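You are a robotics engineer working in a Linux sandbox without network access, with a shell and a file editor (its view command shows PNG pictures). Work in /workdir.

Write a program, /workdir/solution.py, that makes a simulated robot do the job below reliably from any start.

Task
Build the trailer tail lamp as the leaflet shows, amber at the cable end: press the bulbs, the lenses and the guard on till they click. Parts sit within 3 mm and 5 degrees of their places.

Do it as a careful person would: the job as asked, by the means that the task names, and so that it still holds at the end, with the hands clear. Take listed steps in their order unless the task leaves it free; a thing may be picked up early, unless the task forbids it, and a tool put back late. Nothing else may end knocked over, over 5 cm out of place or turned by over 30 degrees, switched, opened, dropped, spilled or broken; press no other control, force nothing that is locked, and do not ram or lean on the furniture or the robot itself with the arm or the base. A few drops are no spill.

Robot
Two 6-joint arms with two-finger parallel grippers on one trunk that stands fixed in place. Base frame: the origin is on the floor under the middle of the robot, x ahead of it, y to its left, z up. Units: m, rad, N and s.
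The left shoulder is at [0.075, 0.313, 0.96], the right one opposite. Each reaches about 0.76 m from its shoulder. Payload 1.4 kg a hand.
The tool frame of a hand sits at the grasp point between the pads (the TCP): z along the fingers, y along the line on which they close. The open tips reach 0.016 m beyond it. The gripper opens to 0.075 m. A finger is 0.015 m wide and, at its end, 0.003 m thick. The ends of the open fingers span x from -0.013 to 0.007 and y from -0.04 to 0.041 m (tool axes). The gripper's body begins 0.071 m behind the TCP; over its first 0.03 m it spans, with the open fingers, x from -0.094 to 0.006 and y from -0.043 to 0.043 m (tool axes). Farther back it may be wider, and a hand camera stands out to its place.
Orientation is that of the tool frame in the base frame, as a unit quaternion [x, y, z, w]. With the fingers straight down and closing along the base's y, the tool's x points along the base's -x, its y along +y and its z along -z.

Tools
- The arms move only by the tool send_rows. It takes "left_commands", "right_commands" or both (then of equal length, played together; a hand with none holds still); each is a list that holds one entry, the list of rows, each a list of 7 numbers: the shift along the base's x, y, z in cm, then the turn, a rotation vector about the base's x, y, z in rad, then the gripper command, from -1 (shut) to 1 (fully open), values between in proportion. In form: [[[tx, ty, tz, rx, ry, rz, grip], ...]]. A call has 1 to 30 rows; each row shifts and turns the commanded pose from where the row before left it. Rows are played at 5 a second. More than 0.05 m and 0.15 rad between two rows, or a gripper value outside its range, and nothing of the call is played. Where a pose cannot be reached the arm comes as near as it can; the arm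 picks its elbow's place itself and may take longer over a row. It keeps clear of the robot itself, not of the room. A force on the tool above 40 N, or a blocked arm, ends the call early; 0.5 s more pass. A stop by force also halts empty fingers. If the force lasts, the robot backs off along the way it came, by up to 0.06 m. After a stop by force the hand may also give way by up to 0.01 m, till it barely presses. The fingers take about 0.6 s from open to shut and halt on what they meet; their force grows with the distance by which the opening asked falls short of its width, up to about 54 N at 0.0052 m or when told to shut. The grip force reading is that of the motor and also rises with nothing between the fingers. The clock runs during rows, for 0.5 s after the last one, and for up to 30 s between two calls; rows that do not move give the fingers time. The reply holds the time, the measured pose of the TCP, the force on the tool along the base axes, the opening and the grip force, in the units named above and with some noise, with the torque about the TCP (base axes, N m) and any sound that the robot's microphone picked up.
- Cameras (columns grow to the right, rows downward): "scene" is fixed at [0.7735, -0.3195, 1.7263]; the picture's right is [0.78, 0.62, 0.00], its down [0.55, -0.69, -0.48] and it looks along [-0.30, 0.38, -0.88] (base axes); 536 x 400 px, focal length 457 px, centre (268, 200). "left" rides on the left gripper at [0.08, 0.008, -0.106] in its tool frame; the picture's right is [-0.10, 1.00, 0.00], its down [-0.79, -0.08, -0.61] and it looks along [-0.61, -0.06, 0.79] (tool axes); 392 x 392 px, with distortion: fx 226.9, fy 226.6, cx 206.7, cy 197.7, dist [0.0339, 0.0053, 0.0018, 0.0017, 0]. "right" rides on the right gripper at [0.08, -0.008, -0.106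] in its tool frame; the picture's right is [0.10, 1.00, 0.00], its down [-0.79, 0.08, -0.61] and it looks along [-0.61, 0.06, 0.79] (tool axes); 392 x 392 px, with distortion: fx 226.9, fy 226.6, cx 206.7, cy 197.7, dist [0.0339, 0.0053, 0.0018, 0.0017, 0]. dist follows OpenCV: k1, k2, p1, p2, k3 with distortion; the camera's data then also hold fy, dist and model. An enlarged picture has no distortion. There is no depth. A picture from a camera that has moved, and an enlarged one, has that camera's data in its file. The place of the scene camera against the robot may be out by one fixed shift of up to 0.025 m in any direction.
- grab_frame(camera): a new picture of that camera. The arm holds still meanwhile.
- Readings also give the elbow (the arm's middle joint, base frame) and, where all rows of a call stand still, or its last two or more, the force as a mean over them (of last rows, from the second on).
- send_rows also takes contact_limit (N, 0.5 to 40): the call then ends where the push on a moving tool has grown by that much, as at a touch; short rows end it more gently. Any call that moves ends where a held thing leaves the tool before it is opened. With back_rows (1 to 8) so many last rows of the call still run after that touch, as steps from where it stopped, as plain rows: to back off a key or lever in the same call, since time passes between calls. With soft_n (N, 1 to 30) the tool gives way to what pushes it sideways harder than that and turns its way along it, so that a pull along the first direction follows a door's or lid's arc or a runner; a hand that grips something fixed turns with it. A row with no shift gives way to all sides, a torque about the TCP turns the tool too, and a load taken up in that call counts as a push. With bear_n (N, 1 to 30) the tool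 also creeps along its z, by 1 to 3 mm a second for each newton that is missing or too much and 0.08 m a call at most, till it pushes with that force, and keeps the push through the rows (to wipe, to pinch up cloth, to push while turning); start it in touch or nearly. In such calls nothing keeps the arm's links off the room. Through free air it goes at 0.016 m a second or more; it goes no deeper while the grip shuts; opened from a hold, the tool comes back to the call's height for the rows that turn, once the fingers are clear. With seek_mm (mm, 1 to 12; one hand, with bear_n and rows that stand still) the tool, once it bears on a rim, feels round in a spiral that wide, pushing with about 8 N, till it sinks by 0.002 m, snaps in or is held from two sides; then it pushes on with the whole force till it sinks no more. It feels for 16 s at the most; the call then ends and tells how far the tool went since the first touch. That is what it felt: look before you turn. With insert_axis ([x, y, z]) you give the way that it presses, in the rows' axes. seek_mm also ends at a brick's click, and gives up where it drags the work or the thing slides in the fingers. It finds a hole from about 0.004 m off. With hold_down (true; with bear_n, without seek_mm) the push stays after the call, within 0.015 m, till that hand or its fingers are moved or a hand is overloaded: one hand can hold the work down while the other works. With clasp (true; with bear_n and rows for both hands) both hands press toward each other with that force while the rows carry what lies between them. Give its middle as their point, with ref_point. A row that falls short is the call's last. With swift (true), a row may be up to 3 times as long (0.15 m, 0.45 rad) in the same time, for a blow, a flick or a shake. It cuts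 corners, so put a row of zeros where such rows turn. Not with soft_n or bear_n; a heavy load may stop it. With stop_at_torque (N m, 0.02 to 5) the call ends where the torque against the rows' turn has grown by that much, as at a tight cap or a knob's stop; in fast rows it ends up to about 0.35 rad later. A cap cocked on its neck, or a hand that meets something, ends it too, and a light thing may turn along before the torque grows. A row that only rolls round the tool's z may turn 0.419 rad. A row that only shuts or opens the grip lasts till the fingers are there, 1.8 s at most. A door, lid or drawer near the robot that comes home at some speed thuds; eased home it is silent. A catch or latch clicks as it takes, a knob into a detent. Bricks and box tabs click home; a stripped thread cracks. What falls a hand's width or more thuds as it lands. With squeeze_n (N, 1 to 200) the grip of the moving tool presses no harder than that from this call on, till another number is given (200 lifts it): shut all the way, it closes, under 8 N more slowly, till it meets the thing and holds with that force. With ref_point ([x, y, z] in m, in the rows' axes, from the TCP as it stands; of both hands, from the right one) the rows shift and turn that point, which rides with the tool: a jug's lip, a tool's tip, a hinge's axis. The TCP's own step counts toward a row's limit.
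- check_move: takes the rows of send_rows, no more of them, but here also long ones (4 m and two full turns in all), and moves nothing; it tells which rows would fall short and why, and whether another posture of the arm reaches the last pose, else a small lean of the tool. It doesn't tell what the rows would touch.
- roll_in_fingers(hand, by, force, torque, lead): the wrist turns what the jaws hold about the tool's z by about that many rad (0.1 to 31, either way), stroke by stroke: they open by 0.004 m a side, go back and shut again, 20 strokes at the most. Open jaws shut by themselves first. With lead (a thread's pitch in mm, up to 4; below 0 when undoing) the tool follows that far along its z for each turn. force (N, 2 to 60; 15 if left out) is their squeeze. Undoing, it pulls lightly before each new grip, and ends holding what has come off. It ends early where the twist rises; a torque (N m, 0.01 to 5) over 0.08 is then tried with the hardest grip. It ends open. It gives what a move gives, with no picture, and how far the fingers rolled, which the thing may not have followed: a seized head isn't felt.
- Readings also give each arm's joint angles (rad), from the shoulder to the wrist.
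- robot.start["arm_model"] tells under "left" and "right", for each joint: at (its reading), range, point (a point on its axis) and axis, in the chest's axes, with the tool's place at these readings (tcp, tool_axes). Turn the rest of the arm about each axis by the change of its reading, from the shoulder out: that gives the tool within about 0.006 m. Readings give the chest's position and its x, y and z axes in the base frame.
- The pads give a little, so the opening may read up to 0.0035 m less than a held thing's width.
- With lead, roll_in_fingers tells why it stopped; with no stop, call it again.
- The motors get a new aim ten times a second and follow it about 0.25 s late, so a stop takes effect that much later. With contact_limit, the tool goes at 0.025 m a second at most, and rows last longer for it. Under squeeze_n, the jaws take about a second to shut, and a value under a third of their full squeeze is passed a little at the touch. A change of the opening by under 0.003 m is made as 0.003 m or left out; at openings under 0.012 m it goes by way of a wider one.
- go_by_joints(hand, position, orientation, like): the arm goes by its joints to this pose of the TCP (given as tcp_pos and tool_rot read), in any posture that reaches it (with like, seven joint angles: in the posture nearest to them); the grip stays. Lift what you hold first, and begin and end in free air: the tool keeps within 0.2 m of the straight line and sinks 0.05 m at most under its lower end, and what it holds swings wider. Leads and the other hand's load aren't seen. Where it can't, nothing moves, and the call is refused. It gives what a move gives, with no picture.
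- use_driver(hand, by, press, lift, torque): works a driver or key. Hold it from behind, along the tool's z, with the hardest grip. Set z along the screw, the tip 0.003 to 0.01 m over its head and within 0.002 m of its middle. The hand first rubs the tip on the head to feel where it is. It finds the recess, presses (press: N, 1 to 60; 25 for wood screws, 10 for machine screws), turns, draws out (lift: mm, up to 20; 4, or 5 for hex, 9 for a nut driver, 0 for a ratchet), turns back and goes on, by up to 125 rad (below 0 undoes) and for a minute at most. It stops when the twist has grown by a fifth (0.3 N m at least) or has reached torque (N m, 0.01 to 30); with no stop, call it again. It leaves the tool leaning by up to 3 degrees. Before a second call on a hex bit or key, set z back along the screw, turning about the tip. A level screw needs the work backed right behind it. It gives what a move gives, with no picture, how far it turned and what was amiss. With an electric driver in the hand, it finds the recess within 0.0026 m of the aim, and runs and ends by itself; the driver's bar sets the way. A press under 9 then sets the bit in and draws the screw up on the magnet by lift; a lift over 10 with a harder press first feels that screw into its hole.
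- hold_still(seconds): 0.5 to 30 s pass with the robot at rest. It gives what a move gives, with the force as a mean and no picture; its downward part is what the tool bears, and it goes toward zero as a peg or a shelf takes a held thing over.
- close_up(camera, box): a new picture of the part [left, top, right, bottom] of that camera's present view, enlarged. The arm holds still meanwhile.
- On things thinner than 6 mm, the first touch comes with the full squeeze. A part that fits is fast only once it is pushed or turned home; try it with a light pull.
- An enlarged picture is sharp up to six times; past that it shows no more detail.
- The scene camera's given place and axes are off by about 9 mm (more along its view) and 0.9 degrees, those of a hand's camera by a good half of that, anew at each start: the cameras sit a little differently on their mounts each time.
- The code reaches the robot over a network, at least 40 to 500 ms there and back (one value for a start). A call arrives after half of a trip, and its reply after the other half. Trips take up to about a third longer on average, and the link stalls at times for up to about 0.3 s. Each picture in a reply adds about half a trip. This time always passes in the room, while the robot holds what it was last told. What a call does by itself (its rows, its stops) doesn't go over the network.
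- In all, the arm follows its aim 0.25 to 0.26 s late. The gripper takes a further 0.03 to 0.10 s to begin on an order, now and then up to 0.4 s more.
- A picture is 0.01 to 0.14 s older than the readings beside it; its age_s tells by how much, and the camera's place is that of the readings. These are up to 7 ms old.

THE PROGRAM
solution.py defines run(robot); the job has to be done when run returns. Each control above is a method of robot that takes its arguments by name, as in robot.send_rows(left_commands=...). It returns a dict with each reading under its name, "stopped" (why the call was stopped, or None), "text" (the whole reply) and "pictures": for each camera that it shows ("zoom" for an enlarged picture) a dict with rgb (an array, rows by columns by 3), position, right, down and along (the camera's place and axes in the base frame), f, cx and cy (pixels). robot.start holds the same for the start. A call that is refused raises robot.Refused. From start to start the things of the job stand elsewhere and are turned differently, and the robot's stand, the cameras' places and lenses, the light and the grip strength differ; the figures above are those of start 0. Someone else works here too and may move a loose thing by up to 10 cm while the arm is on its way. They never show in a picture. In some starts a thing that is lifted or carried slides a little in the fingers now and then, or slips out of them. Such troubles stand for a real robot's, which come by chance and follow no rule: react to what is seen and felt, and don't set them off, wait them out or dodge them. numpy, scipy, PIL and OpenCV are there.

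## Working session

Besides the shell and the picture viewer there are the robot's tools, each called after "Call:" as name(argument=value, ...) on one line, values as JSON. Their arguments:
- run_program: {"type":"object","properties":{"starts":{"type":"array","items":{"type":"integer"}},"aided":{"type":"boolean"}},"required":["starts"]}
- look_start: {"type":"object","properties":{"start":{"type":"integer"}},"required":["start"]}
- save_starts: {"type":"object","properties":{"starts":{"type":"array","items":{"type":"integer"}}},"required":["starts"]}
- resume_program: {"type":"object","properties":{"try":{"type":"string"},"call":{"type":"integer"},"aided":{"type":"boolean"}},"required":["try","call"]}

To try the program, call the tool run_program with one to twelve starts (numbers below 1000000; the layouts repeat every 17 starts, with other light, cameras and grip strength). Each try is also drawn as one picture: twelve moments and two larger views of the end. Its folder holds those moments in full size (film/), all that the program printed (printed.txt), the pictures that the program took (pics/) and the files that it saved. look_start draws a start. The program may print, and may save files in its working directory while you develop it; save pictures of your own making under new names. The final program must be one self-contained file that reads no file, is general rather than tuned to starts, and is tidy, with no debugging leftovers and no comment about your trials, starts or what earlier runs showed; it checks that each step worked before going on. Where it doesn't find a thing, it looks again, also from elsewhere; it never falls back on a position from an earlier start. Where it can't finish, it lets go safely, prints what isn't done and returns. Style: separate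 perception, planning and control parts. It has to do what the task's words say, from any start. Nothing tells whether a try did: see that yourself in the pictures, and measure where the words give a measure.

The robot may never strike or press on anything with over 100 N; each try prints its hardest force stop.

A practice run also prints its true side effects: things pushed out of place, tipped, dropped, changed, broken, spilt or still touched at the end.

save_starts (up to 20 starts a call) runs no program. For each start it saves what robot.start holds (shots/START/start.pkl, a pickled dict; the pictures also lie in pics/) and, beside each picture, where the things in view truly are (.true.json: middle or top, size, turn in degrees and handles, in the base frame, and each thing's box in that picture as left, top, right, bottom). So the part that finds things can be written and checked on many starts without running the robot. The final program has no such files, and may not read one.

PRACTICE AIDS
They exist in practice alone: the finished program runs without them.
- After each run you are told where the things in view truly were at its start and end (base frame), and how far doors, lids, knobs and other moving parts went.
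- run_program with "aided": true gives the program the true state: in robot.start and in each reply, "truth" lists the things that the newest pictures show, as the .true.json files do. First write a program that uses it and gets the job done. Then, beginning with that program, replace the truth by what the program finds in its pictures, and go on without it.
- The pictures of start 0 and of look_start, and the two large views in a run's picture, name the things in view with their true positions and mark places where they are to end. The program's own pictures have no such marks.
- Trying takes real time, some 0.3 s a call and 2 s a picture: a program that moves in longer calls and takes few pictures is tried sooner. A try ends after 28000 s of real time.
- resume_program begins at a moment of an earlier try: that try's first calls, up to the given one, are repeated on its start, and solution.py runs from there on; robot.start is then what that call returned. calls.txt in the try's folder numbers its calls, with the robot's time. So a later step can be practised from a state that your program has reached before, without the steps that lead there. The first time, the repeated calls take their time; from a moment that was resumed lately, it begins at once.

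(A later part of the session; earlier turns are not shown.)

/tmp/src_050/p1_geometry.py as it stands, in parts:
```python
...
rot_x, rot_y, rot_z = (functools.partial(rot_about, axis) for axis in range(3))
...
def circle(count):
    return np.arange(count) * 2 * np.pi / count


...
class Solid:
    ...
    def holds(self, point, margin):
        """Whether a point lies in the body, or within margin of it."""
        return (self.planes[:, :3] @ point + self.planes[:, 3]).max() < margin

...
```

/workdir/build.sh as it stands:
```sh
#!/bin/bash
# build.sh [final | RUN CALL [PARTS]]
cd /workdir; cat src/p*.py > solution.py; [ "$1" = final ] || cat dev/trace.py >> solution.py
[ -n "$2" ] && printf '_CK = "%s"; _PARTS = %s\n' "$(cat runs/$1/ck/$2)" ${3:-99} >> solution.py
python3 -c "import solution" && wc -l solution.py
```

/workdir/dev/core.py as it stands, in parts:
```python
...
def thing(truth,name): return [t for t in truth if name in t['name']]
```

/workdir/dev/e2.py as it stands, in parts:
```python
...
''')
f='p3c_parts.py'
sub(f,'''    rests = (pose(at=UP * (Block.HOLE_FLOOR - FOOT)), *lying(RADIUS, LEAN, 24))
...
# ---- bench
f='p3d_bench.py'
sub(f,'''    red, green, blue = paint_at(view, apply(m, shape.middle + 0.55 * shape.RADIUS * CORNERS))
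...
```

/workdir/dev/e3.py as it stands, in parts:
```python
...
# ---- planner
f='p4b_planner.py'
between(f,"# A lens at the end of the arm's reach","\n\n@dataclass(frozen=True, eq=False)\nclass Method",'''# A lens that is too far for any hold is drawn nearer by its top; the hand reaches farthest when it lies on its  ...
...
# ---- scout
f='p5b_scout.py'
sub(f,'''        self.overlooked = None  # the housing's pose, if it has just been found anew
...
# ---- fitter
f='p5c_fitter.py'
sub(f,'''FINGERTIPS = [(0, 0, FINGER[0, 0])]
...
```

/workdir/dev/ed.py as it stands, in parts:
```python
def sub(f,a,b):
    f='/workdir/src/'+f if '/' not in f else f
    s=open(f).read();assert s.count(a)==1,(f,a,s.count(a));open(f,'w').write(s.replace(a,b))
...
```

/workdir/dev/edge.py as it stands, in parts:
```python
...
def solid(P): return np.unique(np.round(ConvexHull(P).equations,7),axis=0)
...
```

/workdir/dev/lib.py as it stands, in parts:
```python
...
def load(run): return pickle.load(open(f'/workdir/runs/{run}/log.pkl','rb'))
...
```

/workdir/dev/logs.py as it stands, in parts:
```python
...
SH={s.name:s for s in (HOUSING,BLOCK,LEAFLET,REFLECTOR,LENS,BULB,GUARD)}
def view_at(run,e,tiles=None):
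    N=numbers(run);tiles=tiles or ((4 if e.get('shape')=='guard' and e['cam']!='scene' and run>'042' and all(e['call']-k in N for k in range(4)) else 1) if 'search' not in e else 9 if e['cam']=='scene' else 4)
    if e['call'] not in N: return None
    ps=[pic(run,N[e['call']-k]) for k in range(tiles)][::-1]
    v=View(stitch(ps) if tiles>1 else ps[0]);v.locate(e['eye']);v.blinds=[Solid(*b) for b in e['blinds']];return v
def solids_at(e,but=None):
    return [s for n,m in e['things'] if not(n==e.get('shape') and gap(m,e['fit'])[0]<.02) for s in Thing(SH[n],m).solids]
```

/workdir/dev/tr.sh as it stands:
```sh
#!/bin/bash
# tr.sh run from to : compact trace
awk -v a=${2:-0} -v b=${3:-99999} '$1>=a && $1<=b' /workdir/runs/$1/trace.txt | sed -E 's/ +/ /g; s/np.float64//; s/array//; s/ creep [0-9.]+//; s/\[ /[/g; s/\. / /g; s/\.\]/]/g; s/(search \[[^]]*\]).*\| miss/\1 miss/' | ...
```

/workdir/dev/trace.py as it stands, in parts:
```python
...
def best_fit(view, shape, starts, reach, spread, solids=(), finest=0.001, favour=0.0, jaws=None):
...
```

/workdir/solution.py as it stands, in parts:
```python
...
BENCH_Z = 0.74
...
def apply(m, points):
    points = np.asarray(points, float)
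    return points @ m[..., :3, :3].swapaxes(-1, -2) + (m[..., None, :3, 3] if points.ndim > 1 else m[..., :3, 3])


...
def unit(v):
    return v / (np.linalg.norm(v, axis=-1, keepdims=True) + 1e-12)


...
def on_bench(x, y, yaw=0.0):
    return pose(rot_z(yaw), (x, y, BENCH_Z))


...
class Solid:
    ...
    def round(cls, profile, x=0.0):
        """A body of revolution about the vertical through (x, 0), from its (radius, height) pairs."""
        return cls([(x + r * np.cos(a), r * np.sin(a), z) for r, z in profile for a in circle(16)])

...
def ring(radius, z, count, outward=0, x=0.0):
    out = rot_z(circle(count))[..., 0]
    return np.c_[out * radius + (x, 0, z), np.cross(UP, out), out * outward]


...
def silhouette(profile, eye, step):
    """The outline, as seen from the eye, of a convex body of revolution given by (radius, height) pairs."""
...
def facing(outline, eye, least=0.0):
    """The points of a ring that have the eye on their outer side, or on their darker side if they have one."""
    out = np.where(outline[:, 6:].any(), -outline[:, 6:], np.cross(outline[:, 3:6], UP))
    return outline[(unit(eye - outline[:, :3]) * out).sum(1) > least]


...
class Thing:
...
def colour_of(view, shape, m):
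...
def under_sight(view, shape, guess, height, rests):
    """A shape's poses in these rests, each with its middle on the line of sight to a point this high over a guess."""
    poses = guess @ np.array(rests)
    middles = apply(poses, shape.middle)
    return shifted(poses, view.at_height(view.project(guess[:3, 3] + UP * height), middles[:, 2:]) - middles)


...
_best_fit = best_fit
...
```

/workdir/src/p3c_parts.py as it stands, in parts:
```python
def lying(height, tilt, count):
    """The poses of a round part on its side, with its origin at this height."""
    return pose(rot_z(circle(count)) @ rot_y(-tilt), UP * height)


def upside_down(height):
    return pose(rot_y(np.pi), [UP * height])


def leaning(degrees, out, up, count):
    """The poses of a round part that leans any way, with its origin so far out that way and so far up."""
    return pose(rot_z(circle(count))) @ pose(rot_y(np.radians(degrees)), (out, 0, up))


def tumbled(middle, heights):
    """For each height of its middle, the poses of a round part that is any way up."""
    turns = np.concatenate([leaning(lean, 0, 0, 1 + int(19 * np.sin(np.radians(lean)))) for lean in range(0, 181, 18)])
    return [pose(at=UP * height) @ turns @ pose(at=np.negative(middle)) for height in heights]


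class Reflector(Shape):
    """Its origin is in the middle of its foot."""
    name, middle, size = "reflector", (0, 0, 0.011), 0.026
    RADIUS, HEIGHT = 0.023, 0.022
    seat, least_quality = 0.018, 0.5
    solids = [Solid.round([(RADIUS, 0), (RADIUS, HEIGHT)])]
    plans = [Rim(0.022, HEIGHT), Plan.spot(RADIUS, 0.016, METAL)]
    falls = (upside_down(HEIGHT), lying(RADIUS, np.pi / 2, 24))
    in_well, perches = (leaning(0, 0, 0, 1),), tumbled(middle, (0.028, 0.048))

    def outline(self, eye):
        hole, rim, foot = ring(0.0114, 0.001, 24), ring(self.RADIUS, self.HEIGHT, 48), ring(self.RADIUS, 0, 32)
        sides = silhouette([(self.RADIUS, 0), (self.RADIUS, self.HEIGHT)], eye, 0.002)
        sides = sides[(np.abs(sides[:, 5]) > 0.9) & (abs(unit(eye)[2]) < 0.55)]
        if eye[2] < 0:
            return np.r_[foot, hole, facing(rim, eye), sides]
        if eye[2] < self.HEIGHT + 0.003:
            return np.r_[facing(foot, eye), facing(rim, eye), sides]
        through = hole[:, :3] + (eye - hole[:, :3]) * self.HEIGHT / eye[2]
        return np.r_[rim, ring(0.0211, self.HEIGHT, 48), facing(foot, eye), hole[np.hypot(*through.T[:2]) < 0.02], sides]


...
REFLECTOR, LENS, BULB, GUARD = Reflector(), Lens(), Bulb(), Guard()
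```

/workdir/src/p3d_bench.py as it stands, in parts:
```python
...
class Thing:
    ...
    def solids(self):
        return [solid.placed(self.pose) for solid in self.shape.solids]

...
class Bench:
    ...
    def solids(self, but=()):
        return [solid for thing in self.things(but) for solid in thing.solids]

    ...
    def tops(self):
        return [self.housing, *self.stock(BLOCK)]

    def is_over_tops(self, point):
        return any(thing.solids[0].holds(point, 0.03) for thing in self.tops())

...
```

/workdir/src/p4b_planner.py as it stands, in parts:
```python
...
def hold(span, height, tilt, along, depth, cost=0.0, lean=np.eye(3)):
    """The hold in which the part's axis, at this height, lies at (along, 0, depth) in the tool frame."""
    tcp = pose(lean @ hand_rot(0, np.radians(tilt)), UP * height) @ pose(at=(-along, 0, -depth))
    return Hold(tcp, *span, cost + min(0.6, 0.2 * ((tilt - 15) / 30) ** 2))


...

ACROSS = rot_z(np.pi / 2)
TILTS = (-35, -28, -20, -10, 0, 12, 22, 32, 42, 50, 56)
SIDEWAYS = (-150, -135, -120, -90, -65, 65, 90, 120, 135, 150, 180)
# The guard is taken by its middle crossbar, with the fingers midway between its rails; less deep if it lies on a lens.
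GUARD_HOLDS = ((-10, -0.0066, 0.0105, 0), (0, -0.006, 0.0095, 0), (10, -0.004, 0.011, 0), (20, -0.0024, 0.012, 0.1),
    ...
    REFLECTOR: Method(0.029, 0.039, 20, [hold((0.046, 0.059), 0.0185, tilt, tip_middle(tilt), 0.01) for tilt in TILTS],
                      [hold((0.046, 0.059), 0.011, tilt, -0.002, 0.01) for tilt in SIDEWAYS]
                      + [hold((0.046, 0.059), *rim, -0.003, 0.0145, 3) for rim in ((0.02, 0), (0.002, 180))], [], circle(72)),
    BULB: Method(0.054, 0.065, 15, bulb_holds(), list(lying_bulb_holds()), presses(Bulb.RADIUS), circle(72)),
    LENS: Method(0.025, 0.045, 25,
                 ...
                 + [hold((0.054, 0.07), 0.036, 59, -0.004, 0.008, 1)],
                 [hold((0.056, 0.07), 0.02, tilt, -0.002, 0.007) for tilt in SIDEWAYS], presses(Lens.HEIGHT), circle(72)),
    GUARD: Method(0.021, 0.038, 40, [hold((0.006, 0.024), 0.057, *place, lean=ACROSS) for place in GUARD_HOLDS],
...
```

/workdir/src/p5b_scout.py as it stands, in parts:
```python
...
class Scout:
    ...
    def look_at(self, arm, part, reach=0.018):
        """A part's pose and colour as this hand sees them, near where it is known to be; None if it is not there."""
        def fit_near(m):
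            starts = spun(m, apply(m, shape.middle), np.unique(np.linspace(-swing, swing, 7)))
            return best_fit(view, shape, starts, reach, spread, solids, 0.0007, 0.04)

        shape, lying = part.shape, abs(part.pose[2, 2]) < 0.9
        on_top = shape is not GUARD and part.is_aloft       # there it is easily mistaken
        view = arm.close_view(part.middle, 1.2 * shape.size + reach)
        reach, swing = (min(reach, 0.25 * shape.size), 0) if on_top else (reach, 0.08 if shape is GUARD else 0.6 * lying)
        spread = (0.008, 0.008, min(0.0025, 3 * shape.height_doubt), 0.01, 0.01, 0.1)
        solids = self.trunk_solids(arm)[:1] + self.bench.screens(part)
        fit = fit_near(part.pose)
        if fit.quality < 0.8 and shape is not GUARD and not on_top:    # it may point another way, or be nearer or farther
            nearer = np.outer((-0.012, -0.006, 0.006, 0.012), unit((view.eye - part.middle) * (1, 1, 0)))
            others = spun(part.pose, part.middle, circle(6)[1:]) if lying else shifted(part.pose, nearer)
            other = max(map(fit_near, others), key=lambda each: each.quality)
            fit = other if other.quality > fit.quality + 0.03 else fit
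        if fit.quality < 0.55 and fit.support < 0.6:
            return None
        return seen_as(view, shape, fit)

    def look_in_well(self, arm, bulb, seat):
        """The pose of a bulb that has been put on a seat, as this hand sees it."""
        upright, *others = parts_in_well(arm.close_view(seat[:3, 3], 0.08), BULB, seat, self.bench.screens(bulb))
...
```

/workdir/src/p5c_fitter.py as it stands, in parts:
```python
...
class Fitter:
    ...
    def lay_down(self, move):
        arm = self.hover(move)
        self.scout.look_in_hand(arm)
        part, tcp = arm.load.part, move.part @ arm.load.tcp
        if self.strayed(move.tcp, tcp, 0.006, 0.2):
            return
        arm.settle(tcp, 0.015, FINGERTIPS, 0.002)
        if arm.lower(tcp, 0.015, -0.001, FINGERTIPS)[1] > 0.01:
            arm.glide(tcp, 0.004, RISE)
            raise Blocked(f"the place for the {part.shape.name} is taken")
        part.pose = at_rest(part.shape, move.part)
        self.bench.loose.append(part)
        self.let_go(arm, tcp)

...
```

View /workdir/v/a.png

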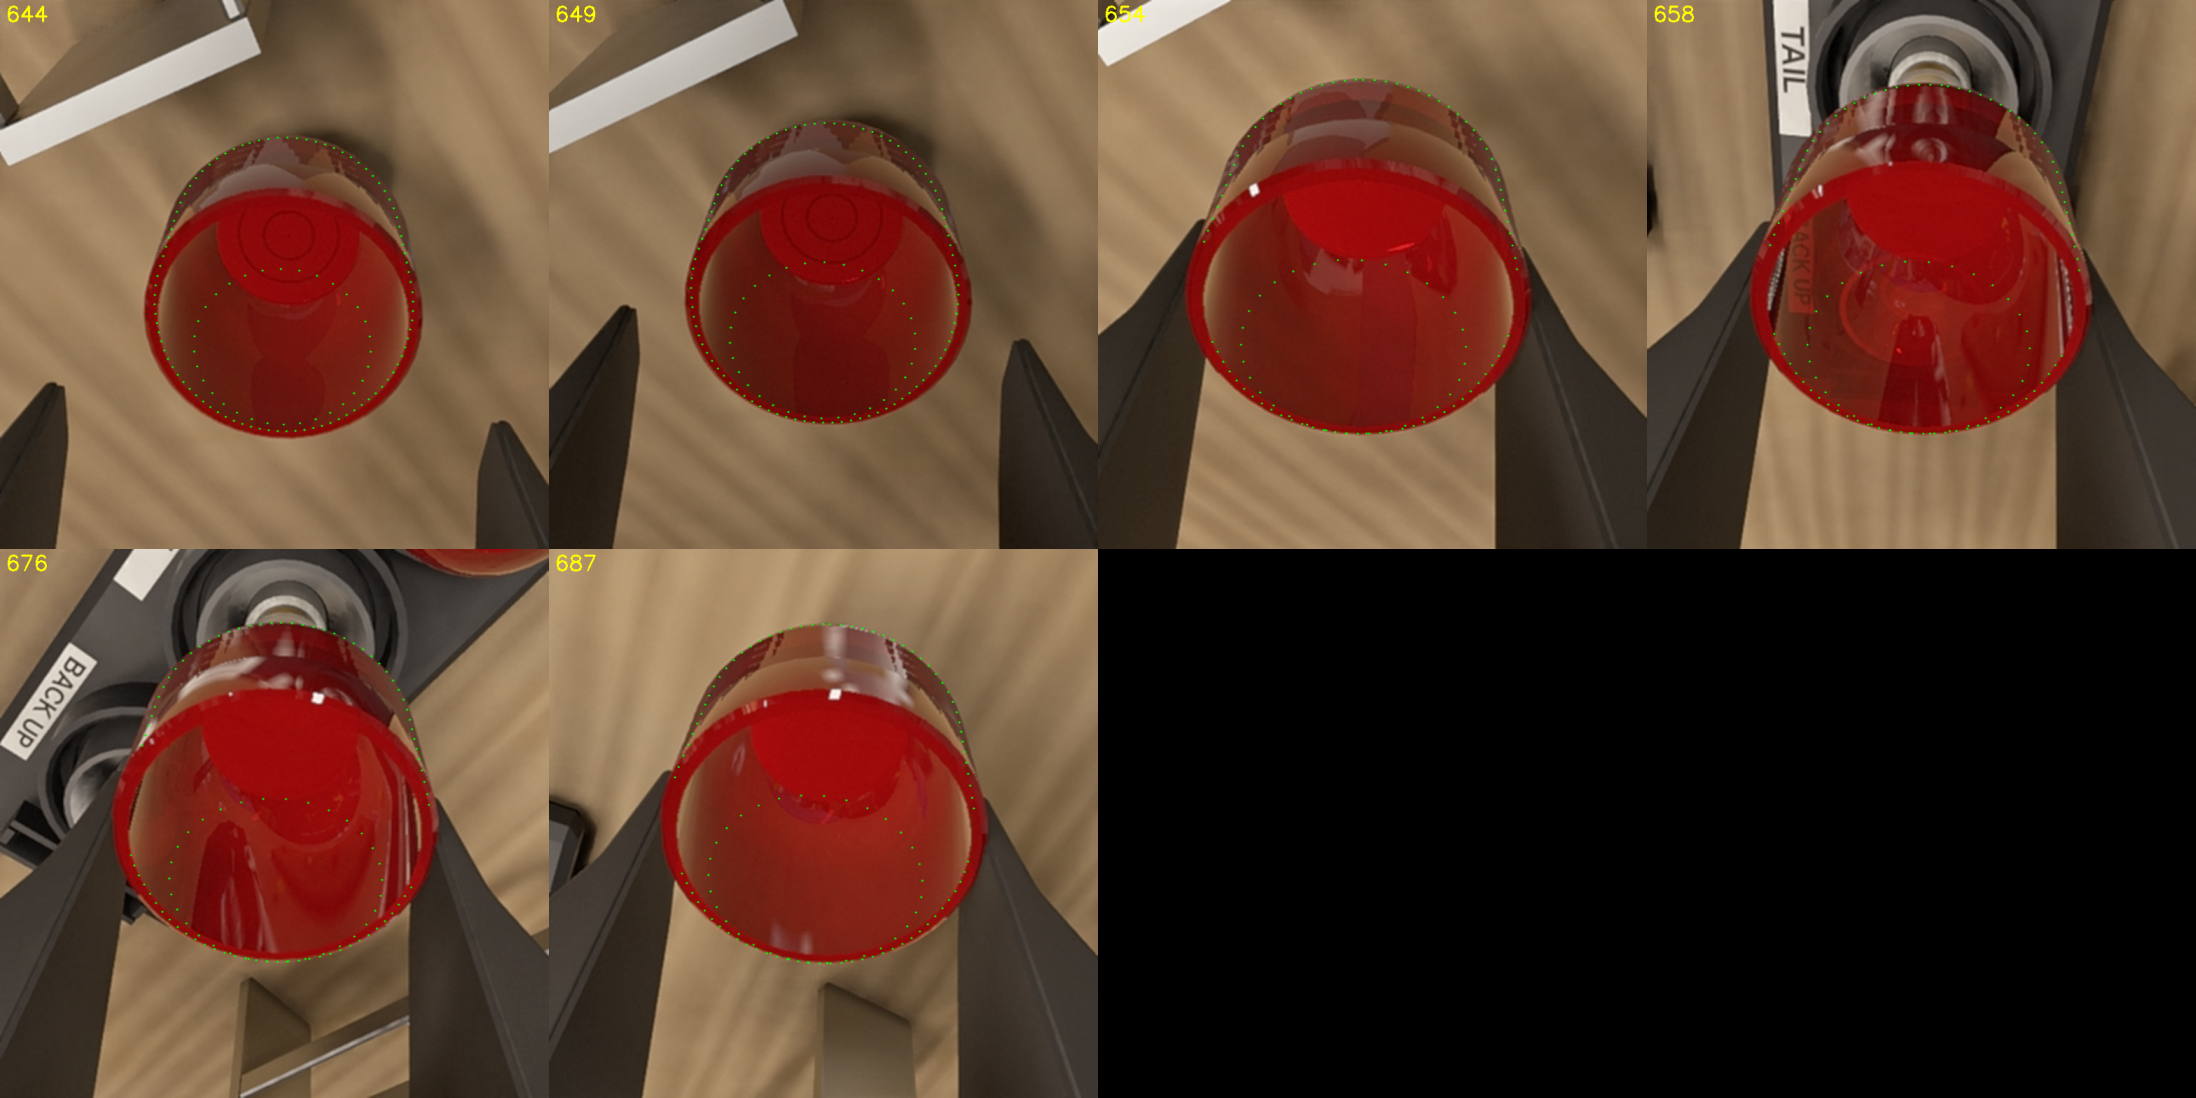

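```bash
cd /workdir/dev; export OMP_NUM_THREADS=1; cp -r ../src /tmp/src_057; cat ed.py; sed -n '/^def outline_in/,$p' ../src/p3a_camera.py; cat trace.py
```

```text
def sub(f,a,b):
    f='/workdir/src/'+f if '/' not in f else f
    s=open(f).read();assert s.count(a)==1,(f,a,s.count(a));open(f,'w').write(s.replace(a,b))
def between(f,a,b,new):
    "replace from the start of a up to (not including) b"
    f='/workdir/src/'+f if '/' not in f else f
    s=open(f).read();assert s.count(a)==1,(f,a,s.count(a));i=s.index(a);j=s.index(b,i) if b else len(s);open(f,'w').write(s[:i]+new+s[j:])
def outline_in(view, shape, m, solids):
    """The visible points of a shape's outline at pose m: their places in it, pixels, normals and bright sides."""
    outline = shape.outline(apply(inverse(m), view.eye))
    points, tangents, brights = np.split(outline[view.shows(apply(m, outline[:, :3]), solids)], 3, axis=1)
    pixels = view.project(apply(m, points))
    normals = unit(view.project(apply(m, points + 1e-4 * tangents)) - pixels)[:, ::-1] * (-1, 1)
    bright = view.project(apply(m, points + 1e-4 * brights)) - pixels
    return points, pixels, normals, np.sign(np.round((bright * normals).sum(1), 9))


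@dataclass
class Fit:
    pose: np.ndarray
    covariance: np.ndarray
    support: float      # the share of the visible outline that lies on edges of the picture
    quality: float = 0.0    # also weighs how well the edges' directions agree, and how much is in view


def fit_outline(view, shape, start, spread, reaches, solids, prior, jaws=None):
    """Moves a shape from start till its outline lies on the picture's edges.

    spread: how far the pose may be from prior, as three shifts and three turns in the axes of the world or the jaws.
    reaches: how far to look for edges in each round, in metres at the shape.
    """
    root = np.kron(np.eye(2), (prior if jaws is None else inverse(jaws) @ prior)[:3, :3]) / np.array(spread)[:, None]
    m, stiffness, swell = start, np.eye(7), 0.0     # the seventh unknown: how far outside the outline the edges seem to be
    stiffness[:6, :6] = root.T @ root
    for reach in reaches:
        points, pixels, normals, signs = outline_in(view, shape, m, solids)
        if len(points) < 12:
            return Fit(m, np.linalg.inv(stiffness)[:6, :6], 0.0)
        scale = view.scale(apply(m, points.mean(0)))
        outward = np.sign(((pixels - view.project(apply(m, shape.middle))) * normals).sum(1)) * shape.edge_doubt(points) * scale
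        pixels, width = pixels + (swell * outward)[:, None] * normals, max(1.5, reach * scale)
        offsets, slopes = find_edges(view, shape.map, pixels, normals, signs, width)
        targets = pixels + (offsets + BLOOM * signs)[:, None] * normals
        strength, noise = np.clip(slopes / shape.contrast, 0, 1), max(0.35, 0.2 * width)
        for _ in range(4):
            error, jacobian = edge_errors(view, m, points, targets, normals)
            error, jacobian = error + swell * outward, np.c_[jacobian, outward]
            weight = strength ** 2 / (noise ** 2 + error ** 2) / 4
            information = stiffness + jacobian.T @ (jacobian * weight[:, None])
            pull = stiffness @ np.r_[untwist(inverse(prior) @ m), swell] + jacobian.T @ (weight * error)
            step = -np.linalg.solve(information, pull)
            m, swell = m @ twist(step), swell + step[6]
    return Fit(m, np.linalg.inv(information)[:6, :6], np.mean((np.abs(error) < max(0.8, 0.35 * width)) & (strength > 0.4)))


def edge_errors(view, m, points, targets, normals):
    """The distances in pixels of a shape's points from their edges, and how they change with its pose."""
    local = view.from_world @ m
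    c = apply(local, points)
    flat = c[:, :2] / c[:, 2:]
    error = ((view.f * flat + view.centre - targets) * normals).sum(1)
    gradient = (view.f / c[:, 2:] * np.c_[normals, -(flat * normals).sum(1)]) @ local[:3, :3]
    return error, np.c_[gradient, np.cross(points, gradient)]


def outline_shift(view, shape, a, b, solids):
    """How far a shape's edges at pose b are from those at pose a, as a root mean square in metres at the shape."""
    points, pixels, normals, _ = outline_in(view, shape, a, solids)
    return np.sqrt(np.mean(edge_errors(view, b, points, pixels, normals)[0] ** 2)) / view.scale(apply(a, shape.middle))


def slide_outline(view, shape, m, reach, solids, pitch=0.00125):
    """Slides a shape's outline along the picture's axes by up to reach, in steps of pitch; gives the best pose and its merit."""
    points, pixels, normals, signs = outline_in(view, shape, m, solids)
    if len(points) < 12:
        return m, 0.0
    centre = apply(m, points.mean(0))
    shrink = min(1.0, 0.7 ** round(-np.log(pitch * view.scale(centre)) / np.log(0.7)))
    span = np.minimum(np.broadcast_to(reach, 2) * view.scale(centre) * shrink + 1, EDGE_BORDER - 1).astype(int)
    slope_x, slope_y, cosine, sine = view.edges(shape.map, shrink, shape.contrast)
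    merit = 0
    for (u, v), (nx, ny), sign in zip(np.round((pixels + 0.5) * shrink - 0.5).astype(int) + EDGE_BORDER, normals, signs):
        window = np.s_[v - span[1]:v + span[1] + 1, u - span[0]:u + span[0] + 1]
        if sign:
            merit = merit + sign * (nx * slope_x[window] + ny * slope_y[window])
        else:
            merit = merit + (nx * nx - ny * ny) * cosine[window] + 2 * nx * ny * sine[window]
    shift = (np.array(np.unravel_index(merit.argmax(), merit.shape))[::-1] - span) / shrink
    turn = turn_between(centre - view.eye, view.rays(view.project(centre) + shift))
    return pose(at=view.eye) @ pose(turn) @ pose(at=-view.eye) @ m, merit.max() / len(points)


def best_fit(view, shape, starts, reach, spread, solids=(), finest=0.001, favour=0.0, jaws=None):
    """Slides a shape from each of several poses, and fits it from the two that do best. The middle one is ahead by favour.

    jaws: the pose of the fingers, if they hold it. It cannot then be off towards either of them.
    """
    ways = np.array([jaws is None, 1.0])
    slid = [(*slide_outline(view, shape, m, reach * ways, solids), m, favour * (k == len(starts) // 2))
            for k, m in enumerate(starts)]
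    fits = []
    for m, _, start, lead in sorted(slid, key=lambda each: -each[1] - 2 * each[3])[:2]:
        fit = fit_outline(view, shape, m, spread, (0.003, 0.002, 0.0015, 0.001, finest), solids, start, jaws)
        if finest < 0.001:      # edges that run side by side may have been taken for one another
            m = slide_outline(view, shape, pose(start[:3, :3], fit.pose[:3, 3]), 0.003 * ways, solids, 0.0005)[0]
            second = fit_outline(view, shape, m, spread, (0.001, 0.001, finest, finest), solids, start, jaws)
            fit = second if second.support > fit.support + 0.05 else fit
        merit = slide_outline(view, shape, fit.pose, 0, solids)[1]
        outline = shape.outline(apply(inverse(fit.pose), view.eye))
        in_view = view.shows(apply(fit.pose, outline[:, :3]), solids).sum()
        fit.quality = (fit.support + merit) / 2 * min(1.0, in_view / min(0.6 * len(outline), 200))
        fits.append((fit.quality + lead, fit))
    return max(fits, key=lambda each: each[0])[1]


def match_plan(view, plan, centre, radius, yaws, count, solids=()):
    """The poses at which the picture, laid flat at the plan's height, looks most like the plan."""
    half = int(radius / plan.step) + plan.image.shape[1] // 2
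    lens = np.array([[view.f, 0, view.centre[0]], [0, view.f, view.centre[1]], [0, 0, 1]])
    grid = np.array([[plan.step, 0, -half * plan.step], [0, plan.step, -half * plan.step], [0, 0, plan.height], [0, 0, 1]])
    blur = 0.7 * plan.step * view.f / (1.4 * (view.eye[2] - BENCH_Z))
    blurred = cv2.GaussianBlur(view.maps["colour"], (0, 0), max(0.5, blur))
    peaks = []
    for yaw in yaws:
        frame = on_bench(*centre[:2], yaw)
        flat = cv2.warpPerspective(blurred, lens @ (view.from_world @ frame)[:3] @ grid, (2 * half, 2 * half),
                                   flags=cv2.WARP_INVERSE_MAP | cv2.INTER_LINEAR, borderMode=cv2.BORDER_REPLICATE)
        merit = plan.match(flat)
        rows, columns = np.nonzero((merit > 0.15) & (merit == cv2.dilate(merit, np.ones((7, 7), np.uint8))))
        middles = (np.c_[columns, rows] + np.array(plan.image.shape[1::-1]) // 2 - half) * plan.step
        poses = frame @ pose(at=np.c_[middles, 0 * rows])
        seen = view.shows(poses[:, :3, 3] + UP * plan.height) & (np.hypot(*middles.T) < radius)
        peaks += zip(merit[rows, columns][seen], poses[seen])
    poses = np.reshape([m for _, m in sorted(peaks, key=lambda peak: -peak[0])[:40 * count]], (-1, 4, 4))
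    best = []
    for m in poses[view.shows(poses[:, :3, 3] + UP * plan.height, solids)]:
        if not any(np.less(gap(m, other), (0.015, 0.2)).all() for other in best):
            best.append(m)
            if len(best) == count:
                break
    return best



# ---------------------------------------------------------------- development tracing
import pickle as _pickle, time as _time
np.set_printoptions(precision=3, suppress=True, linewidth=200)
_LOG = []; _S = {}; _T0 = _time.time()
class _Budget(Exception): pass
def _mm(v): return np.round(np.asarray(v, float) * 1000, 1)
def _say(*a):
    open('trace.txt', 'a').write('%4d ' % _S['robot'].n + ' '.join(map(str, a)) + '\n')
class _Spy:
    def __init__(s, r): s.r = r; s.start = r.start; s.Refused = r.Refused; s.n = 0; s.truth = r.start.get('truth'); s.last = r.start
    def __getattr__(s, name):
        f = getattr(s.r, name)
        def call(**kw):
            if s.n > 2600 or _time.time() - _T0 > 9000: raise _Budget()
            r = f(**kw); s.n += 1; s.last = r if 'time_s' in r else s.last
            if 'truth' in r: s.truth = r['truth']
            odd = [l[:260] for l in r['text'].splitlines() if not l.startswith(('left_', 'right_', 'chest', 'time_s', 'truth', 'stops so far', 'right joints allow', 'left joints allow')) and l.strip()]
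            if odd and (name == 'send_rows' or 'heard' in r): _say('      TEXT', odd[:4])
            return r
        return call
def _wrap(cls, name, before=None, after=None):
    f = getattr(cls, name)
    def g(*a, **k):
        if before: before(*a, **k)
        r = f(*a, **k)
        if after: after(r, *a, **k)
        return r
    setattr(cls, name, g)
def _desc(mv):
    return mv and '%s cost %.1f tilt %d az %d at %s w %.0f' % (mv.side, mv.cost, np.degrees(np.arcsin(-mv.tcp[2, 0])), np.degrees(heading(-mv.tcp[:3, 0])), _mm(mv.part[:3, 3]).round(), mv.hold.width * 1000)
def _things(b): return ' '.join('%s%s%.2f(%d,%d)' % (t.shape.name[:3], t.colour[:1], t.quality, *(t.pose[:2, 3] * 1000)) for t in b.loose)
_best_fit = best_fit
def best_fit(view, shape, starts, reach, spread, solids=(), finest=0.001, favour=0.0, jaws=None):
    fit = _best_fit(view, shape, starts, reach, spread, solids, finest, favour, jaws)
    if not view.arm and not _S.get('quiet'):
        _say('    scene guard %.2f' % fit.support, _mm(fit.pose[:3, 3] - starts[1][:3, 3]))
        _LOG.append(dict(call=_S['robot'].n, cam='scene', eye=view.pose, shape='guard', starts=starts, fit=fit.pose, support=fit.support, blinds=[], held=False, things=[(t.shape.name, t.pose) for t in _S['scout'].bench.things()], robot=[(s.points, s.planes) for s in _S['scout'].robot_solids()]))
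    elif not _S.get('quiet'):
        m = starts[len(starts) // 2]
        _say('    fit', shape.name, 'sup %.2f q %.2f' % (fit.support, fit.quality), _mm(fit.pose[:3, 3] - m[:3, 3]), _mm(rot_log(fit.pose[:3, :3] @ m[:3, :3].T)).round(), 'creep %.1f' % (1000 * gap(view.given, forward(view.arm.side, _S['scout'].arms[view.arm.side].q) @ view.arm.given_mount)[0]))
        _LOG.append(dict(call=_S['robot'].n, cam=view.arm.side, eye=view.pose, q=view.q, shape=shape.name, starts=starts, reach=reach, spread=spread, finest=finest, favour=favour, fit=fit.pose, support=fit.support, quality=fit.quality,
                         blinds=[(s.points, s.planes) for s in view.blinds], things=[(t.shape.name, t.pose) for t in _S['scout'].bench.things()], truth=_S['robot'].truth,
                         held=_S['scout'].arms[view.arm.side].load is not None, tcp=_S['scout'].arms[view.arm.side].tcp))
    return fit
def _quiet(f):
    def g(*a, **k):
        _S['quiet'] = 1; t = _time.process_time()
        try: return f(*a, **k)
        finally: _S['quiet'] = 0; _S['cpu'] = _time.process_time() - t
    return g
_find_housing = _quiet(find_housing); Bench.search = _quiet(Bench.search)
def find_housing(view, *a):
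    fit = _find_housing(view, *a)
    _say('  find_housing', fit and ('%.2f' % fit.quality, _mm(fit.pose[:3, 3]), round(np.degrees(heading(fit.pose[:3, 0])), 1)), 'cpu %.0f' % _S['cpu'])
    return fit
def _searched(r, b, view, centre, radius, solids):
    _say('  search', _mm(centre).round(), _things(b), '| miss', [a.name + c for a, c in b.missing()], 'cpu %.0f' % _S['cpu'])
    _LOG.append(dict(call=_S['robot'].n, search=centre, cam=view.arm.side if view.arm else 'scene', eye=view.pose, blinds=[(s.points, s.planes) for s in view.blinds], things=[(t.shape.name, t.pose) for t in b.things()], truth=_S['robot'].truth))
_wrap(Bench, 'search', after=_searched)
_wrap(Scout, 'calibrate', lambda s, a: _say('CALIBRATE', a.side), lambda r, s, a: _say('  model', a.model.agreeing(), len(a.model.sightings), _mm(a.model.x).round()))
_wrap(Scout, 'look_in_hand', after=lambda r, s, a: _say('    in hand', _mm(untwist(inverse(a.load.hold.tcp) @ a.load.tcp))))
_wrap(Fitter, 'fit', lambda s, shape, c, x: _say('=== FIT', shape.name, c, x, 't=%d' % _S['robot'].last['time_s']))
_wrap(Fitter, 'recover', lambda s, e: _say('!!! SETBACK', e))
_wrap(Bench, 'lose', lambda s, p, refuted=False: _say('!!! LOST', p.shape.name, _mm(p.pose[:3, 3])))
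_wrap(Fitter, 'take_back', lambda s, m: _say('!!! TAKE BACK'))
_wrap(Fitter, 'inspect', after=lambda r, s, seat: _say('  inspect', r))
_wrap(Planner, 'fetch', after=lambda r, *a: _say(' FETCH', r and _desc(r[1])))
_wrap(Planner, 'drag', after=lambda r, *a: _say(' DRAG', r and (_desc(r[1]), _mm(r[2]))))
_wrap(Planner, 'clear_away', after=lambda r, *a: _say(' CLEAR', r and (r[0].shape.name, _desc(r[1]))))
_wrap(Planner, 'put', after=lambda r, *a: _say(' PUT', _desc(r)))
_wrap(Planner, 'lay_down', after=lambda r, *a: _say(' LAY', _desc(r)))
_wrap(Planner, 'set_aside', after=lambda r, *a: _say(' ASIDE', _desc(r)))
_wrap(Planner, 'press', after=lambda r, *a: _say(' PRESS', _desc(r)))
_wrap(Arm, 'shut', after=lambda r, a, s: _say('    shut', _mm(a.width)))
def _missed(r, a, tcp, points): _S.setdefault('miss', []).append('%.1f/%.1f' % (r[0] * 1000, r[1] * 1000) + ('(%.0f,%.0f,%.0fN)' % tuple(a.force) if np.linalg.norm(a.force) > 6 else ''))
_wrap(Arm, 'miss', after=_missed)
_say0 = _say
def _say(*a):
    if _S.get('miss'): _say0('    miss', *_S.pop('miss'))
    _say0(*a)
_wrap(Arm, 'lower', lambda *a: _S.setdefault('miss', []).append('v'))
_wrap(Arm, 'settle', after=lambda *a: _S['miss'].append('|'))
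_wrap(Scout, '__init__', after=lambda r, s, robot: _S.update(scout=s))
_read = Arm.read
def _rd(a, r):
    _read(a, r)
    if _S.get('pushing'): _S['pushing'][1].append('%s(%.0f,%.0f,%.0f)' % (','.join('%.1f' % v for v in _mm(apply(a.tcp, _S['pushing'][0][1]) - apply(*_S['pushing'][0]))), *a.force))
Arm.read = _rd
_wrap(Arm, 'push', lambda a, tcp, p: _S.update(pushing=((tcp, p), [])), lambda r, *a: _say('    push', *_S.pop('pushing')[1]))
import os as _os, io as _io, base64 as _b64, zlib as _zlib
_NAMED = {k: v for k, v in globals().items() if isinstance(v, Shape) or isinstance(v, type) and v.__module__ == Shape.__module__}
class _P(_pickle.Pickler):
    def persistent_id(s, o): return 'robot' if o is _S['robot'] else next((k for k, v in _NAMED.items() if v is o), None)
class _U(_pickle.Unpickler):
    def persistent_load(s, k): return _S['robot'] if k == 'robot' else _NAMED[k]
def _checkpoint(fitter, *a):
    _os.makedirs('ck', exist_ok=True); f = _io.BytesIO(); r = _S['robot']
    start = dict(r.start, pictures={k: dict(p, rgb=0 * p['rgb']) for k, p in r.start['pictures'].items()})
    _P(f).dump((fitter, start, r.n)); open('ck/%d' % r.n, 'wb').write(_b64.b64encode(_zlib.compress(f.getvalue())))
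for _n in ('fetch', 'deliver', 'press', 'inspect', 'take_back'): _wrap(Fitter, _n, _checkpoint)
_CK = None
def _resume(robot):
    fitter, robot.start, robot.n = _U(_io.BytesIO(_zlib.decompress(_b64.b64decode(_CK)))).load(); _S['scout'] = fitter.scout
    for k, v in vars(Fitter(fitter.scout)).items(): vars(fitter).setdefault(k, v)
    vars(fitter.scout).setdefault('overlooked', None)
    vars(fitter.scout).setdefault('scene_pose', _SCENE if '_SCENE' in globals() else None)
    to_do = [(shape, colour, x) for shape, parts in STEPS for colour, x in parts][len(fitter.bench.fitted) - (fitter.placed is not None):][:_PARTS]
    while to_do and fitter.fit(*to_do[0]): to_do.pop(0)
    persist(fitter.finish); print('left', len(to_do))
_run = run
def run(robot):
    _S['robot'] = _Spy(robot)
    try: (_resume if _CK else _run)(_S['robot'])
    except _Budget: print('BUDGET')
    finally:
        _say('END t=%d cpu=%d' % (_S['robot'].last['time_s'], _time.process_time())); _pickle.dump(_LOG, open('log.pkl', 'wb'))
Bench.search_tops = _quiet(Bench.search_tops)
def _topped(r, b, views, shape, centre):
    _say('  tops', len(views), [('%.2f' % t.quality, _mm(apply(inverse(b.housing.pose), t.middle)).round(), int(np.degrees(np.arccos(min(1, t.pose[2, 2]))))) for t in b.stock(shape) if t.is_aloft], 'cpu %.0f' % _S['cpu'])
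_wrap(Bench, 'search_tops', after=_topped)
_wrap(Arm, 'fine_view', after=lambda v, a: _LOG.append(dict(call=_S['robot'].n, search=np.zeros(3), fine=1, cam=a.side, eye=v.pose, blinds=[(s.points, s.planes) for s in v.blinds], things=[(t.shape.name, t.pose) for t in _S['scout'].bench.things() if t])))
```

```bash
cd /workdir/dev; export OMP_NUM_THREADS=1; cat > e.py <<'EOF'
from ed import *
sub('p3c_parts.py','''    falls = (upside_down(HEIGHT), lying(RADIUS, np.pi / 2, 24))
    in_well, perches = (leaning(0, 0, 0.003, 1),), tumbled(middle, (0.04, 0.064))

    def outline(self, eye):
        end = ring(*self.PROFILE[-1], 32) if eye[2] > self.HEIGHT else facing(ring(*self.PROFILE[0], 32), eye)
        return np.r_[silhouette(self.PROFILE, eye, 0.002), end]
''','''    # On its top, its side or its shoulder.
    falls = (upside_down(HEIGHT), lying(RADIUS, np.pi / 2, 24), lying(0.0374, np.radians(111), 24))
    in_well, perches = (leaning(0, 0, 0.003, 1),), tumbled(middle, (0.04, 0.064))

    def outline(self, eye):
        end = ring(*self.PROFILE[-1], 32) if eye[2] > self.HEIGHT else facing(ring(*self.PROFILE[0], 32), eye)
        mouth = [ring(0.0254, 0, 40)] * int(unit(eye)[2] < -0.3)
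        return np.concatenate([silhouette(self.PROFILE, eye, 0.002), end, *mouth])
''')
EOF
python3 e.py; cd ..; ./build.sh; cd dev; cat lib.py | head -30; cat > fl.py <<'EOF'
"other rests at first close looks"
from logs import *
import solution as S
S._S['quiet']=1
for run in sys.argv[1:]:
    run,*cs=run.split(':');L=load(run);done=set()
    for e in L:
        if e.get('shape') in('lens','reflector') and not e['held'] and e['call'] not in done and (not cs or str(e['call']) in cs):
            done.update(range(e['call'],e['call']+(1 if cs else 8)));sh=SH[e['shape']];m=e['starts'][len(e['starts'])//2]
            if Thing(sh,m).is_aloft: continue
            v=view_at(run,e)
            if v is None: continue
            so=solids_at(e);best=max([x for x in L if x['call']==e['call'] and x.get('shape')==e['shape']],key=lambda x:x['quality'])
            if best['quality']>0.8 and not cs: continue
            mid=apply(best['fit'],sh.middle)
            qs=[S._best_fit(v,sh,under_sight(v,sh,on_bench(*mid[:2],0),mid[2]-BENCH_Z,way),0.01,e['spread'],so,0.0007).quality for way in (sh.rests,*sh.falls)]
            print(run,e['call'],e['shape'],colour_of(v,sh,best['fit']),'%.2f'%best['quality'],np.round(qs,2),'<<<' if max(qs[1:])>best['quality'] else '')
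EOF
python3 fl.py 057_start109:644:647:649 057_start118:959:962:970:973 057_start117:289:317; (python3 fl.py $(cd ../runs; ls -d 050_start11[0-4]) > /tmp/a1 & python3 fl.py $(cd ../runs; ls -d 050_start11[5-8] 046_start10[0-1]) > /tmp/a2; wait); cat /tmp/a1 /tmp/a2 | wc -l; cat /tmp/a1 /tmp/a2 | cut -c10- | sort -k5 -n -t' ' | grep -E "<<<|clear" | head -40
```

```text
2705 solution.py
import glob,pickle,sys,os,time
for _f in sorted(glob.glob('/workdir/src/p*.py')): exec(compile(open(_f).read(),_f,'exec'))
np.set_printoptions(precision=4,suppress=True,linewidth=170)
def thing(truth,name): return [t for t in truth if name in t['name']]
def true_housing(truth):
    h=thing(truth,'housing')[0];return on_bench(*h['centre'][:2],np.radians(h['yaw']))@pose(at=[.02,0,0])
def draw(view,shape,m,k=2,col=(0,255,0),im=None,solids=()):
    if im is None: im=cv2.resize((255*(view.rgb[...,::-1]/255.)**.8).astype(np.uint8),None,fx=k,fy=k,interpolation=cv2.INTER_CUBIC)
    if shape is not None:
        for u in outline_in(view,shape,m,solids)[1]: cv2.circle(im,tuple(np.round(((u+.5)*k-.5)*16).astype(int)),14,col,-1,cv2.LINE_AA,4)
    return im
sys.path.insert(0,'/workdir')
from mont import mont
def load(run): return pickle.load(open(f'/workdir/runs/{run}/log.pkl','rb'))
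def view_of(e):
    if e['cam']=='scene': return View(e['pic'])
    M=ArmModel(e['cam'],e['mount']);M.adopt(e['x'])
    return View(e['pic'],M,e['q'],[s.placed(inverse(M.mount)) for s in hand_solids(e['width'],.002)])
def nearest(truth,name,p): return min(thing(truth,name),key=lambda t:np.linalg.norm(np.array(t['centre'])-p))
def lying_bulb(c,az,tilt=np.radians(79)):
    "globe centre pose for a bulb with middle c whose cap points to az"
    R=rot_z(az)@rot_y(-tilt);return pose(R,np.array(c)+R[:,2]*.008)
def top_view(v,m,xs,ys,z,k=2000,gam=.7):
    X,Y=np.meshgrid(np.arange(*xs,1/k),np.arange(*ys,1/k));px=v.project(apply(m,np.stack([X,Y,z+0*X],-1))).astype(np.float32)
    im=cv2.remap(v.rgb[...,::-1].copy(),px[...,0],px[...,1],cv2.INTER_CUBIC);im=(255*(im/255.)**gam).astype(np.uint8)
    for x in np.arange(np.ceil(xs[0]*50),xs[1]*50)/50:
        for y in np.arange(np.ceil(ys[0]*50),ys[1]*50)/50: cv2.circle(im,(int((x-xs[0])*k),int((y-ys[0])*k)),1,(0,255,0) if abs(x)>1e-6 and abs(y)>1e-6 else (0,0,255),-1)
    return im
def survey_data(s):
    f=glob.glob(f'/workdir/runs/01[56]_start{s}/log.pkl')[0];d=pickle.load(open(f,'rb'))
057_start109 644 lens red 0.63 [0.57 0.84 0.55 0.52] <<<
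057_start109 647 lens red 0.61 [0.53 0.84 0.53 0.52] <<<
057_start109 649 lens red 0.61 [0.52 0.86 0.53 0.56] <<<
057_start118 959 lens red 0.56 [0.47 0.44 0.53 0.79] <<<
057_start118 962 lens red 0.67 [0.54 0.38 0.65 0.86] <<<
057_start118 970 lens red 0.58 [0.44 0.42 0.68 0.67] <<<
057_start118 973 lens red 0.59 [0.49 0.52 0.67 0.73] <<<
057_start117 289 reflector  0.78 [0.57 0.78 0.3 ] <<<
057_start117 317 reflector  0.80 [0.58 0.79 0.33] 
5
112 527 lens clear 0.05 [0.08 0.11 0.15 0.16] <<<
110 262 reflector  0.10 [0.1  0.08 0.16] <<<
116 589 lens clear 0.74 [0.67 0.38 0.36 0.33] 
```

```bash
cd /workdir/dev; export OMP_NUM_THREADS=1; cat > e.py <<'EOF'
from ed import *
sub('p5b_scout.py','''            fit = other if other.quality > fit.quality + 0.03 else fit
''','''            fit = other if other.quality > fit.quality + 0.03 else fit
        if fit.quality < 0.8 and shape in (REFLECTOR, LENS) and not on_top:     # or it may be another way up
            x, y, z = apply(fit.pose, shape.middle)
            ways = [under_sight(view, shape, on_bench(x, y, 0), z - BENCH_Z, way) for way in (shape.rests, *shape.falls)]
            other = max((best_fit(view, shape, way, 0.01, spread, solids, 0.0007) for way in ways), key=lambda each: each.quality)
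            fit = other if other.quality > fit.quality + 0.06 else fit
''')
sub('p4b_planner.py','''ACROSS = rot_z(np.pi / 2)
TILTS = (-35, -28, -20, -10, 0, 12, 22, 32, 42, 50, 56)
SIDEWAYS = (-150, -135, -120, -90, -65, 65, 90, 120, 135, 150, 180)
''','''def fallen_holds(span, height, depth):
    """Holds for a part that is on its side or upside down. The nearer to upright they can bring it, the better."""
    return [hold(span, height, tilt, -0.002, depth, 0.04 * max(tilt - TILTS[-1], TILTS[0] - tilt))
            for tilt in (-150, -135, -120, -90, -65, 65, 78, 90, 105, 120, 135, 145, 155, 180)]


ACROSS = rot_z(np.pi / 2)
TILTS = (-35, -28, -20, -10, 0, 12, 22, 32, 42, 50, 56)
''')
sub('p4b_planner.py','''                      [hold((0.046, 0.059), 0.011, tilt, -0.002, 0.01) for tilt in SIDEWAYS]
                      + [hold((0.046, 0.059), *rim, -0.003, 0.0145, 3) for rim in ((0.02, 0), (0.002, 180))], [], circle(72)),
''','''                      fallen_holds((0.046, 0.059), 0.011, 0.01)
                      + [hold((0.046, 0.059), *rim, -0.003, 0.0145, 8) for rim in ((0.02, 0), (0.002, 180))], [], circle(72)),
''')
sub('p4b_planner.py','''[hold((0.056, 0.07), 0.02, tilt, -0.002, 0.007) for tilt in SIDEWAYS], presses''','''fallen_holds((0.056, 0.07), 0.02, 0.007), presses''')
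sub('p5c_fitter.py','''FINGERTIPS)[1] > 0.01:''','''FINGERTIPS)[1] > 0.01 + 0.002 * arm.load.refusals:''')
sub('p3d_bench.py','''        return any(thing.solids[0].holds(point, 0.03) for thing in self.tops())''','''        return any(solid.holds(point, 0.03) for thing in self.tops() for solid in thing.solids[:2])''')
EOF
python3 e.py; cd ..; ./build.sh; cd dev; cat tp.py; python3 tp.py 057_start115:109 057_start115:155
```

```text
2715 solution.py
"tp.py run:topscall ... : search_tops on its logged views"
from ck import *
import time
def setup(arg):
    run,c0=arg.split(':');c0=int(c0)
    c=max(int(x) for x in os.listdir(f'/workdir/runs/{run}/ck') if int(x)<c0-10)
    f=ck(run,c);b=f.bench;lost=[p for p in b.lost if p.is_aloft][-1]
    es=[e for e in load(run) if e.get('fine') and e['call']<=c0][-3:]
    return f,b,lost,[view_at(run,e) for e in es]
if __name__=='__main__':
  for arg in sys.argv[1:]:
    f,b,lost,vs=setup(arg);shape=lost.shape
    finds=[];cc=b.cross_check;b.cross_check=lambda v,x:(finds.append(cc(v,x)),finds[-1])[1];t=time.time()
    sup=[round(float(b.refit_housing(v,[]).support),2) for v in vs]
    b.search_tops(vs,shape,lost.middle)
    finds.sort(key=lambda x:-x.quality);keep=[]
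    for x in finds:
        if not any(np.linalg.norm(k.middle-x.middle)<0.003 and k.pose[:3,2]@x.pose[:3,2]>0.995 for k in keep): keep.append(x)
    print(arg,sup,'%.0fs'%(time.time()-t),' | '.join('%.2f%s %s %d°'%(x.quality,x.colour[:1],(apply(inverse(b.housing.pose),x.middle)*1000).round().astype(int),np.degrees(np.arccos(np.clip(x.pose[2,2],-1,1)))) for x in keep[:4]))
057_start115:109 [0.88, 0.93, 0.93] 50s 0.80 [-202   -3   21] 25° | 0.49 [32 -3 35] 159° | 0.46 [-36  -2  34] 0° | 0.43 [-193    2   20] 93°
057_start115:155 [0.88, 0.89, 0.9] 48s 0.78 [-202   -3   21] 25° | 0.56 [-43   9  44] 52° | 0.51 [-107   -9   42] 129° | 0.47 [-102  -51   50] 112°
```

```bash
cd /workdir; export OMP_NUM_THREADS=1; ls runs/057_start117/ck | sort -n | tr '\n' ' '; ./build.sh 057_start117 309 1
```

```text
68 82 88 117 130 146 148 163 176 178 190 195 217 219 231 236 297 309 313 325 338 342 355 367 371 385 397 401 413 424 428 443 455 459 471 2716 solution.py
```

Call:
resume_program(try="057_start117", call=309)

```text
start 117: the program ran to its end; ended at 1900 s after 492 calls; force stops 0; side effects: none; picture: runs/058_start117/film.png
truly, at the start (base frame, m): tail lamp housing middle [0.409, 0.071, 0.757], turned 144.0 degrees; reflector middle [0.418, 0.296, 0.751], turned 87.0 degrees; reflector middle [0.211, 0.278, 0.751], turned -11.0 degrees; reflector middle [0.274, 0.47, 0.751], turned -96.0 degrees; reflector middle [0.3, 0.337, 0.751], turned -78.0 degrees; amber bulb middle [0.353, -0.144, 0.75], turned -101.0 degrees; amber lens middle [0.644, -0.146, 0.763], turned 127.0 degrees; clear bulb middle [0.184, 0.066, 0.75], turned 146.0 degrees; red lens middle [0.691, -0.25, 0.763], turned -166.0 degrees; clear bulb middle [0.562, -0.12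, 0.75], turned 170.0 degrees; red lens middle [0.529, -0.192, 0.763], turned 150.0 degrees; clear bulb middle [0.256, -0.052, 0.75], turned -113.0 degrees; white lens middle [0.712, -0.096, 0.763], turned -55.0 degrees; stone guard middle [0.537, 0.117, 0.771], turned -48.0 degrees
truly, at the end (base frame, m): tail lamp housing middle [0.409, 0.071, 0.757], turned 144.0 degrees; reflector middle [0.365, 0.104, 0.769], turned -54.0 degrees; reflector middle [0.36, 0.33, 0.751], turned -107.0 degrees; reflector middle [0.474, 0.023, 0.769], turned 45.0 degrees; reflector middle [0.42, 0.064, 0.769], turned -134.0 degrees; amber bulb middle [0.353, -0.144, 0.75], turned -101.0 degrees; amber lens middle [0.644, -0.146, 0.763], turned 127.0 degrees; clear bulb middle [0.184, 0.066, 0.75], turned 146.0 degrees; red lens middle [0.691, -0.25, 0.763], turned -166.0 degrees; clear bulb middle [0.562, -0.12, 0.75], turned 170.0 degrees; red lens middle [0.529, -0.192, 0.763], turned 150.0 degrees; clear bulb middle [0.256, -0.052, 0.75], turned -113.0 degrees; white lens middle [0.712, -0.096, 0.763], turned -55.0 degrees; stone guard middle [0.537, 0.117, 0.771], turned -48.0 degrees; end cover middle [-0.226, 0.7, 0.755], turned -45.0 degrees; carb cleaner can middle [0.255, 0.834, 0.838], turned -36.0 degrees
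left 1
```

```bash
cd /workdir; W=170 dev/tr.sh 058_start117 | grep -vE "fit |scene|miss" | head -40
```

```text
 309 === FIT reflector 0.102 t=809
 309 FETCH None
 309 CLEAR None
 313 FETCH None
 313 CLEAR None
 326 shut 45.2
 328 in hand [2.7 0.3 0.5 9.4 10.8 0.6]
 328 PUT left cost inf tilt 0 az -36 at [318 158 769] w 46
 328 LAY None
 328 ASIDE left cost 22.6 tilt 56 az -60 at [350 367 771] w 46
 331 in hand [2.7 0.3 0.5 9.4 10.8 0.6]
 341 FETCH None
 341 CLEAR None
 345 FETCH None
 345 CLEAR None
 356 shut 45.2
 358 in hand [2.3 0.3 1 -6.8 15.6 -3.6]
 358 PUT left cost inf tilt 0 az -36 at [318 158 769] w 46
 358 LAY None
 358 ASIDE left cost 22.6 tilt 56 az -60 at [350 367 771] w 46
 362 in hand [2.3 0.3 1 -6.8 15.6 -3.6]
 370 FETCH None
 370 CLEAR None
 374 FETCH None
 374 CLEAR None
 385 shut 45.2
 387 in hand [2 0.3 1 -8.5 14.3 0.7]
 387 PUT left cost inf tilt 0 az -36 at [318 158 769] w 46
 387 LAY None
 387 ASIDE left cost 22.6 tilt 56 az -60 at [350 367 771] w 46
 391 in hand [2 0.3 1 -8.5 14.3 0.7]
 399 FETCH None
 399 CLEAR None
 403 FETCH None
 403 CLEAR None
 413 shut 45.2
 415 in hand [1 0.4 -0.1 5.7 6.4 -3.6]
 415 PUT left cost inf tilt 0 az -36 at [318 158 769] w 46
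 415 LAY None
 415 ASIDE left cost 22.6 tilt 56 az -60 at [350 367 771] w 46
```

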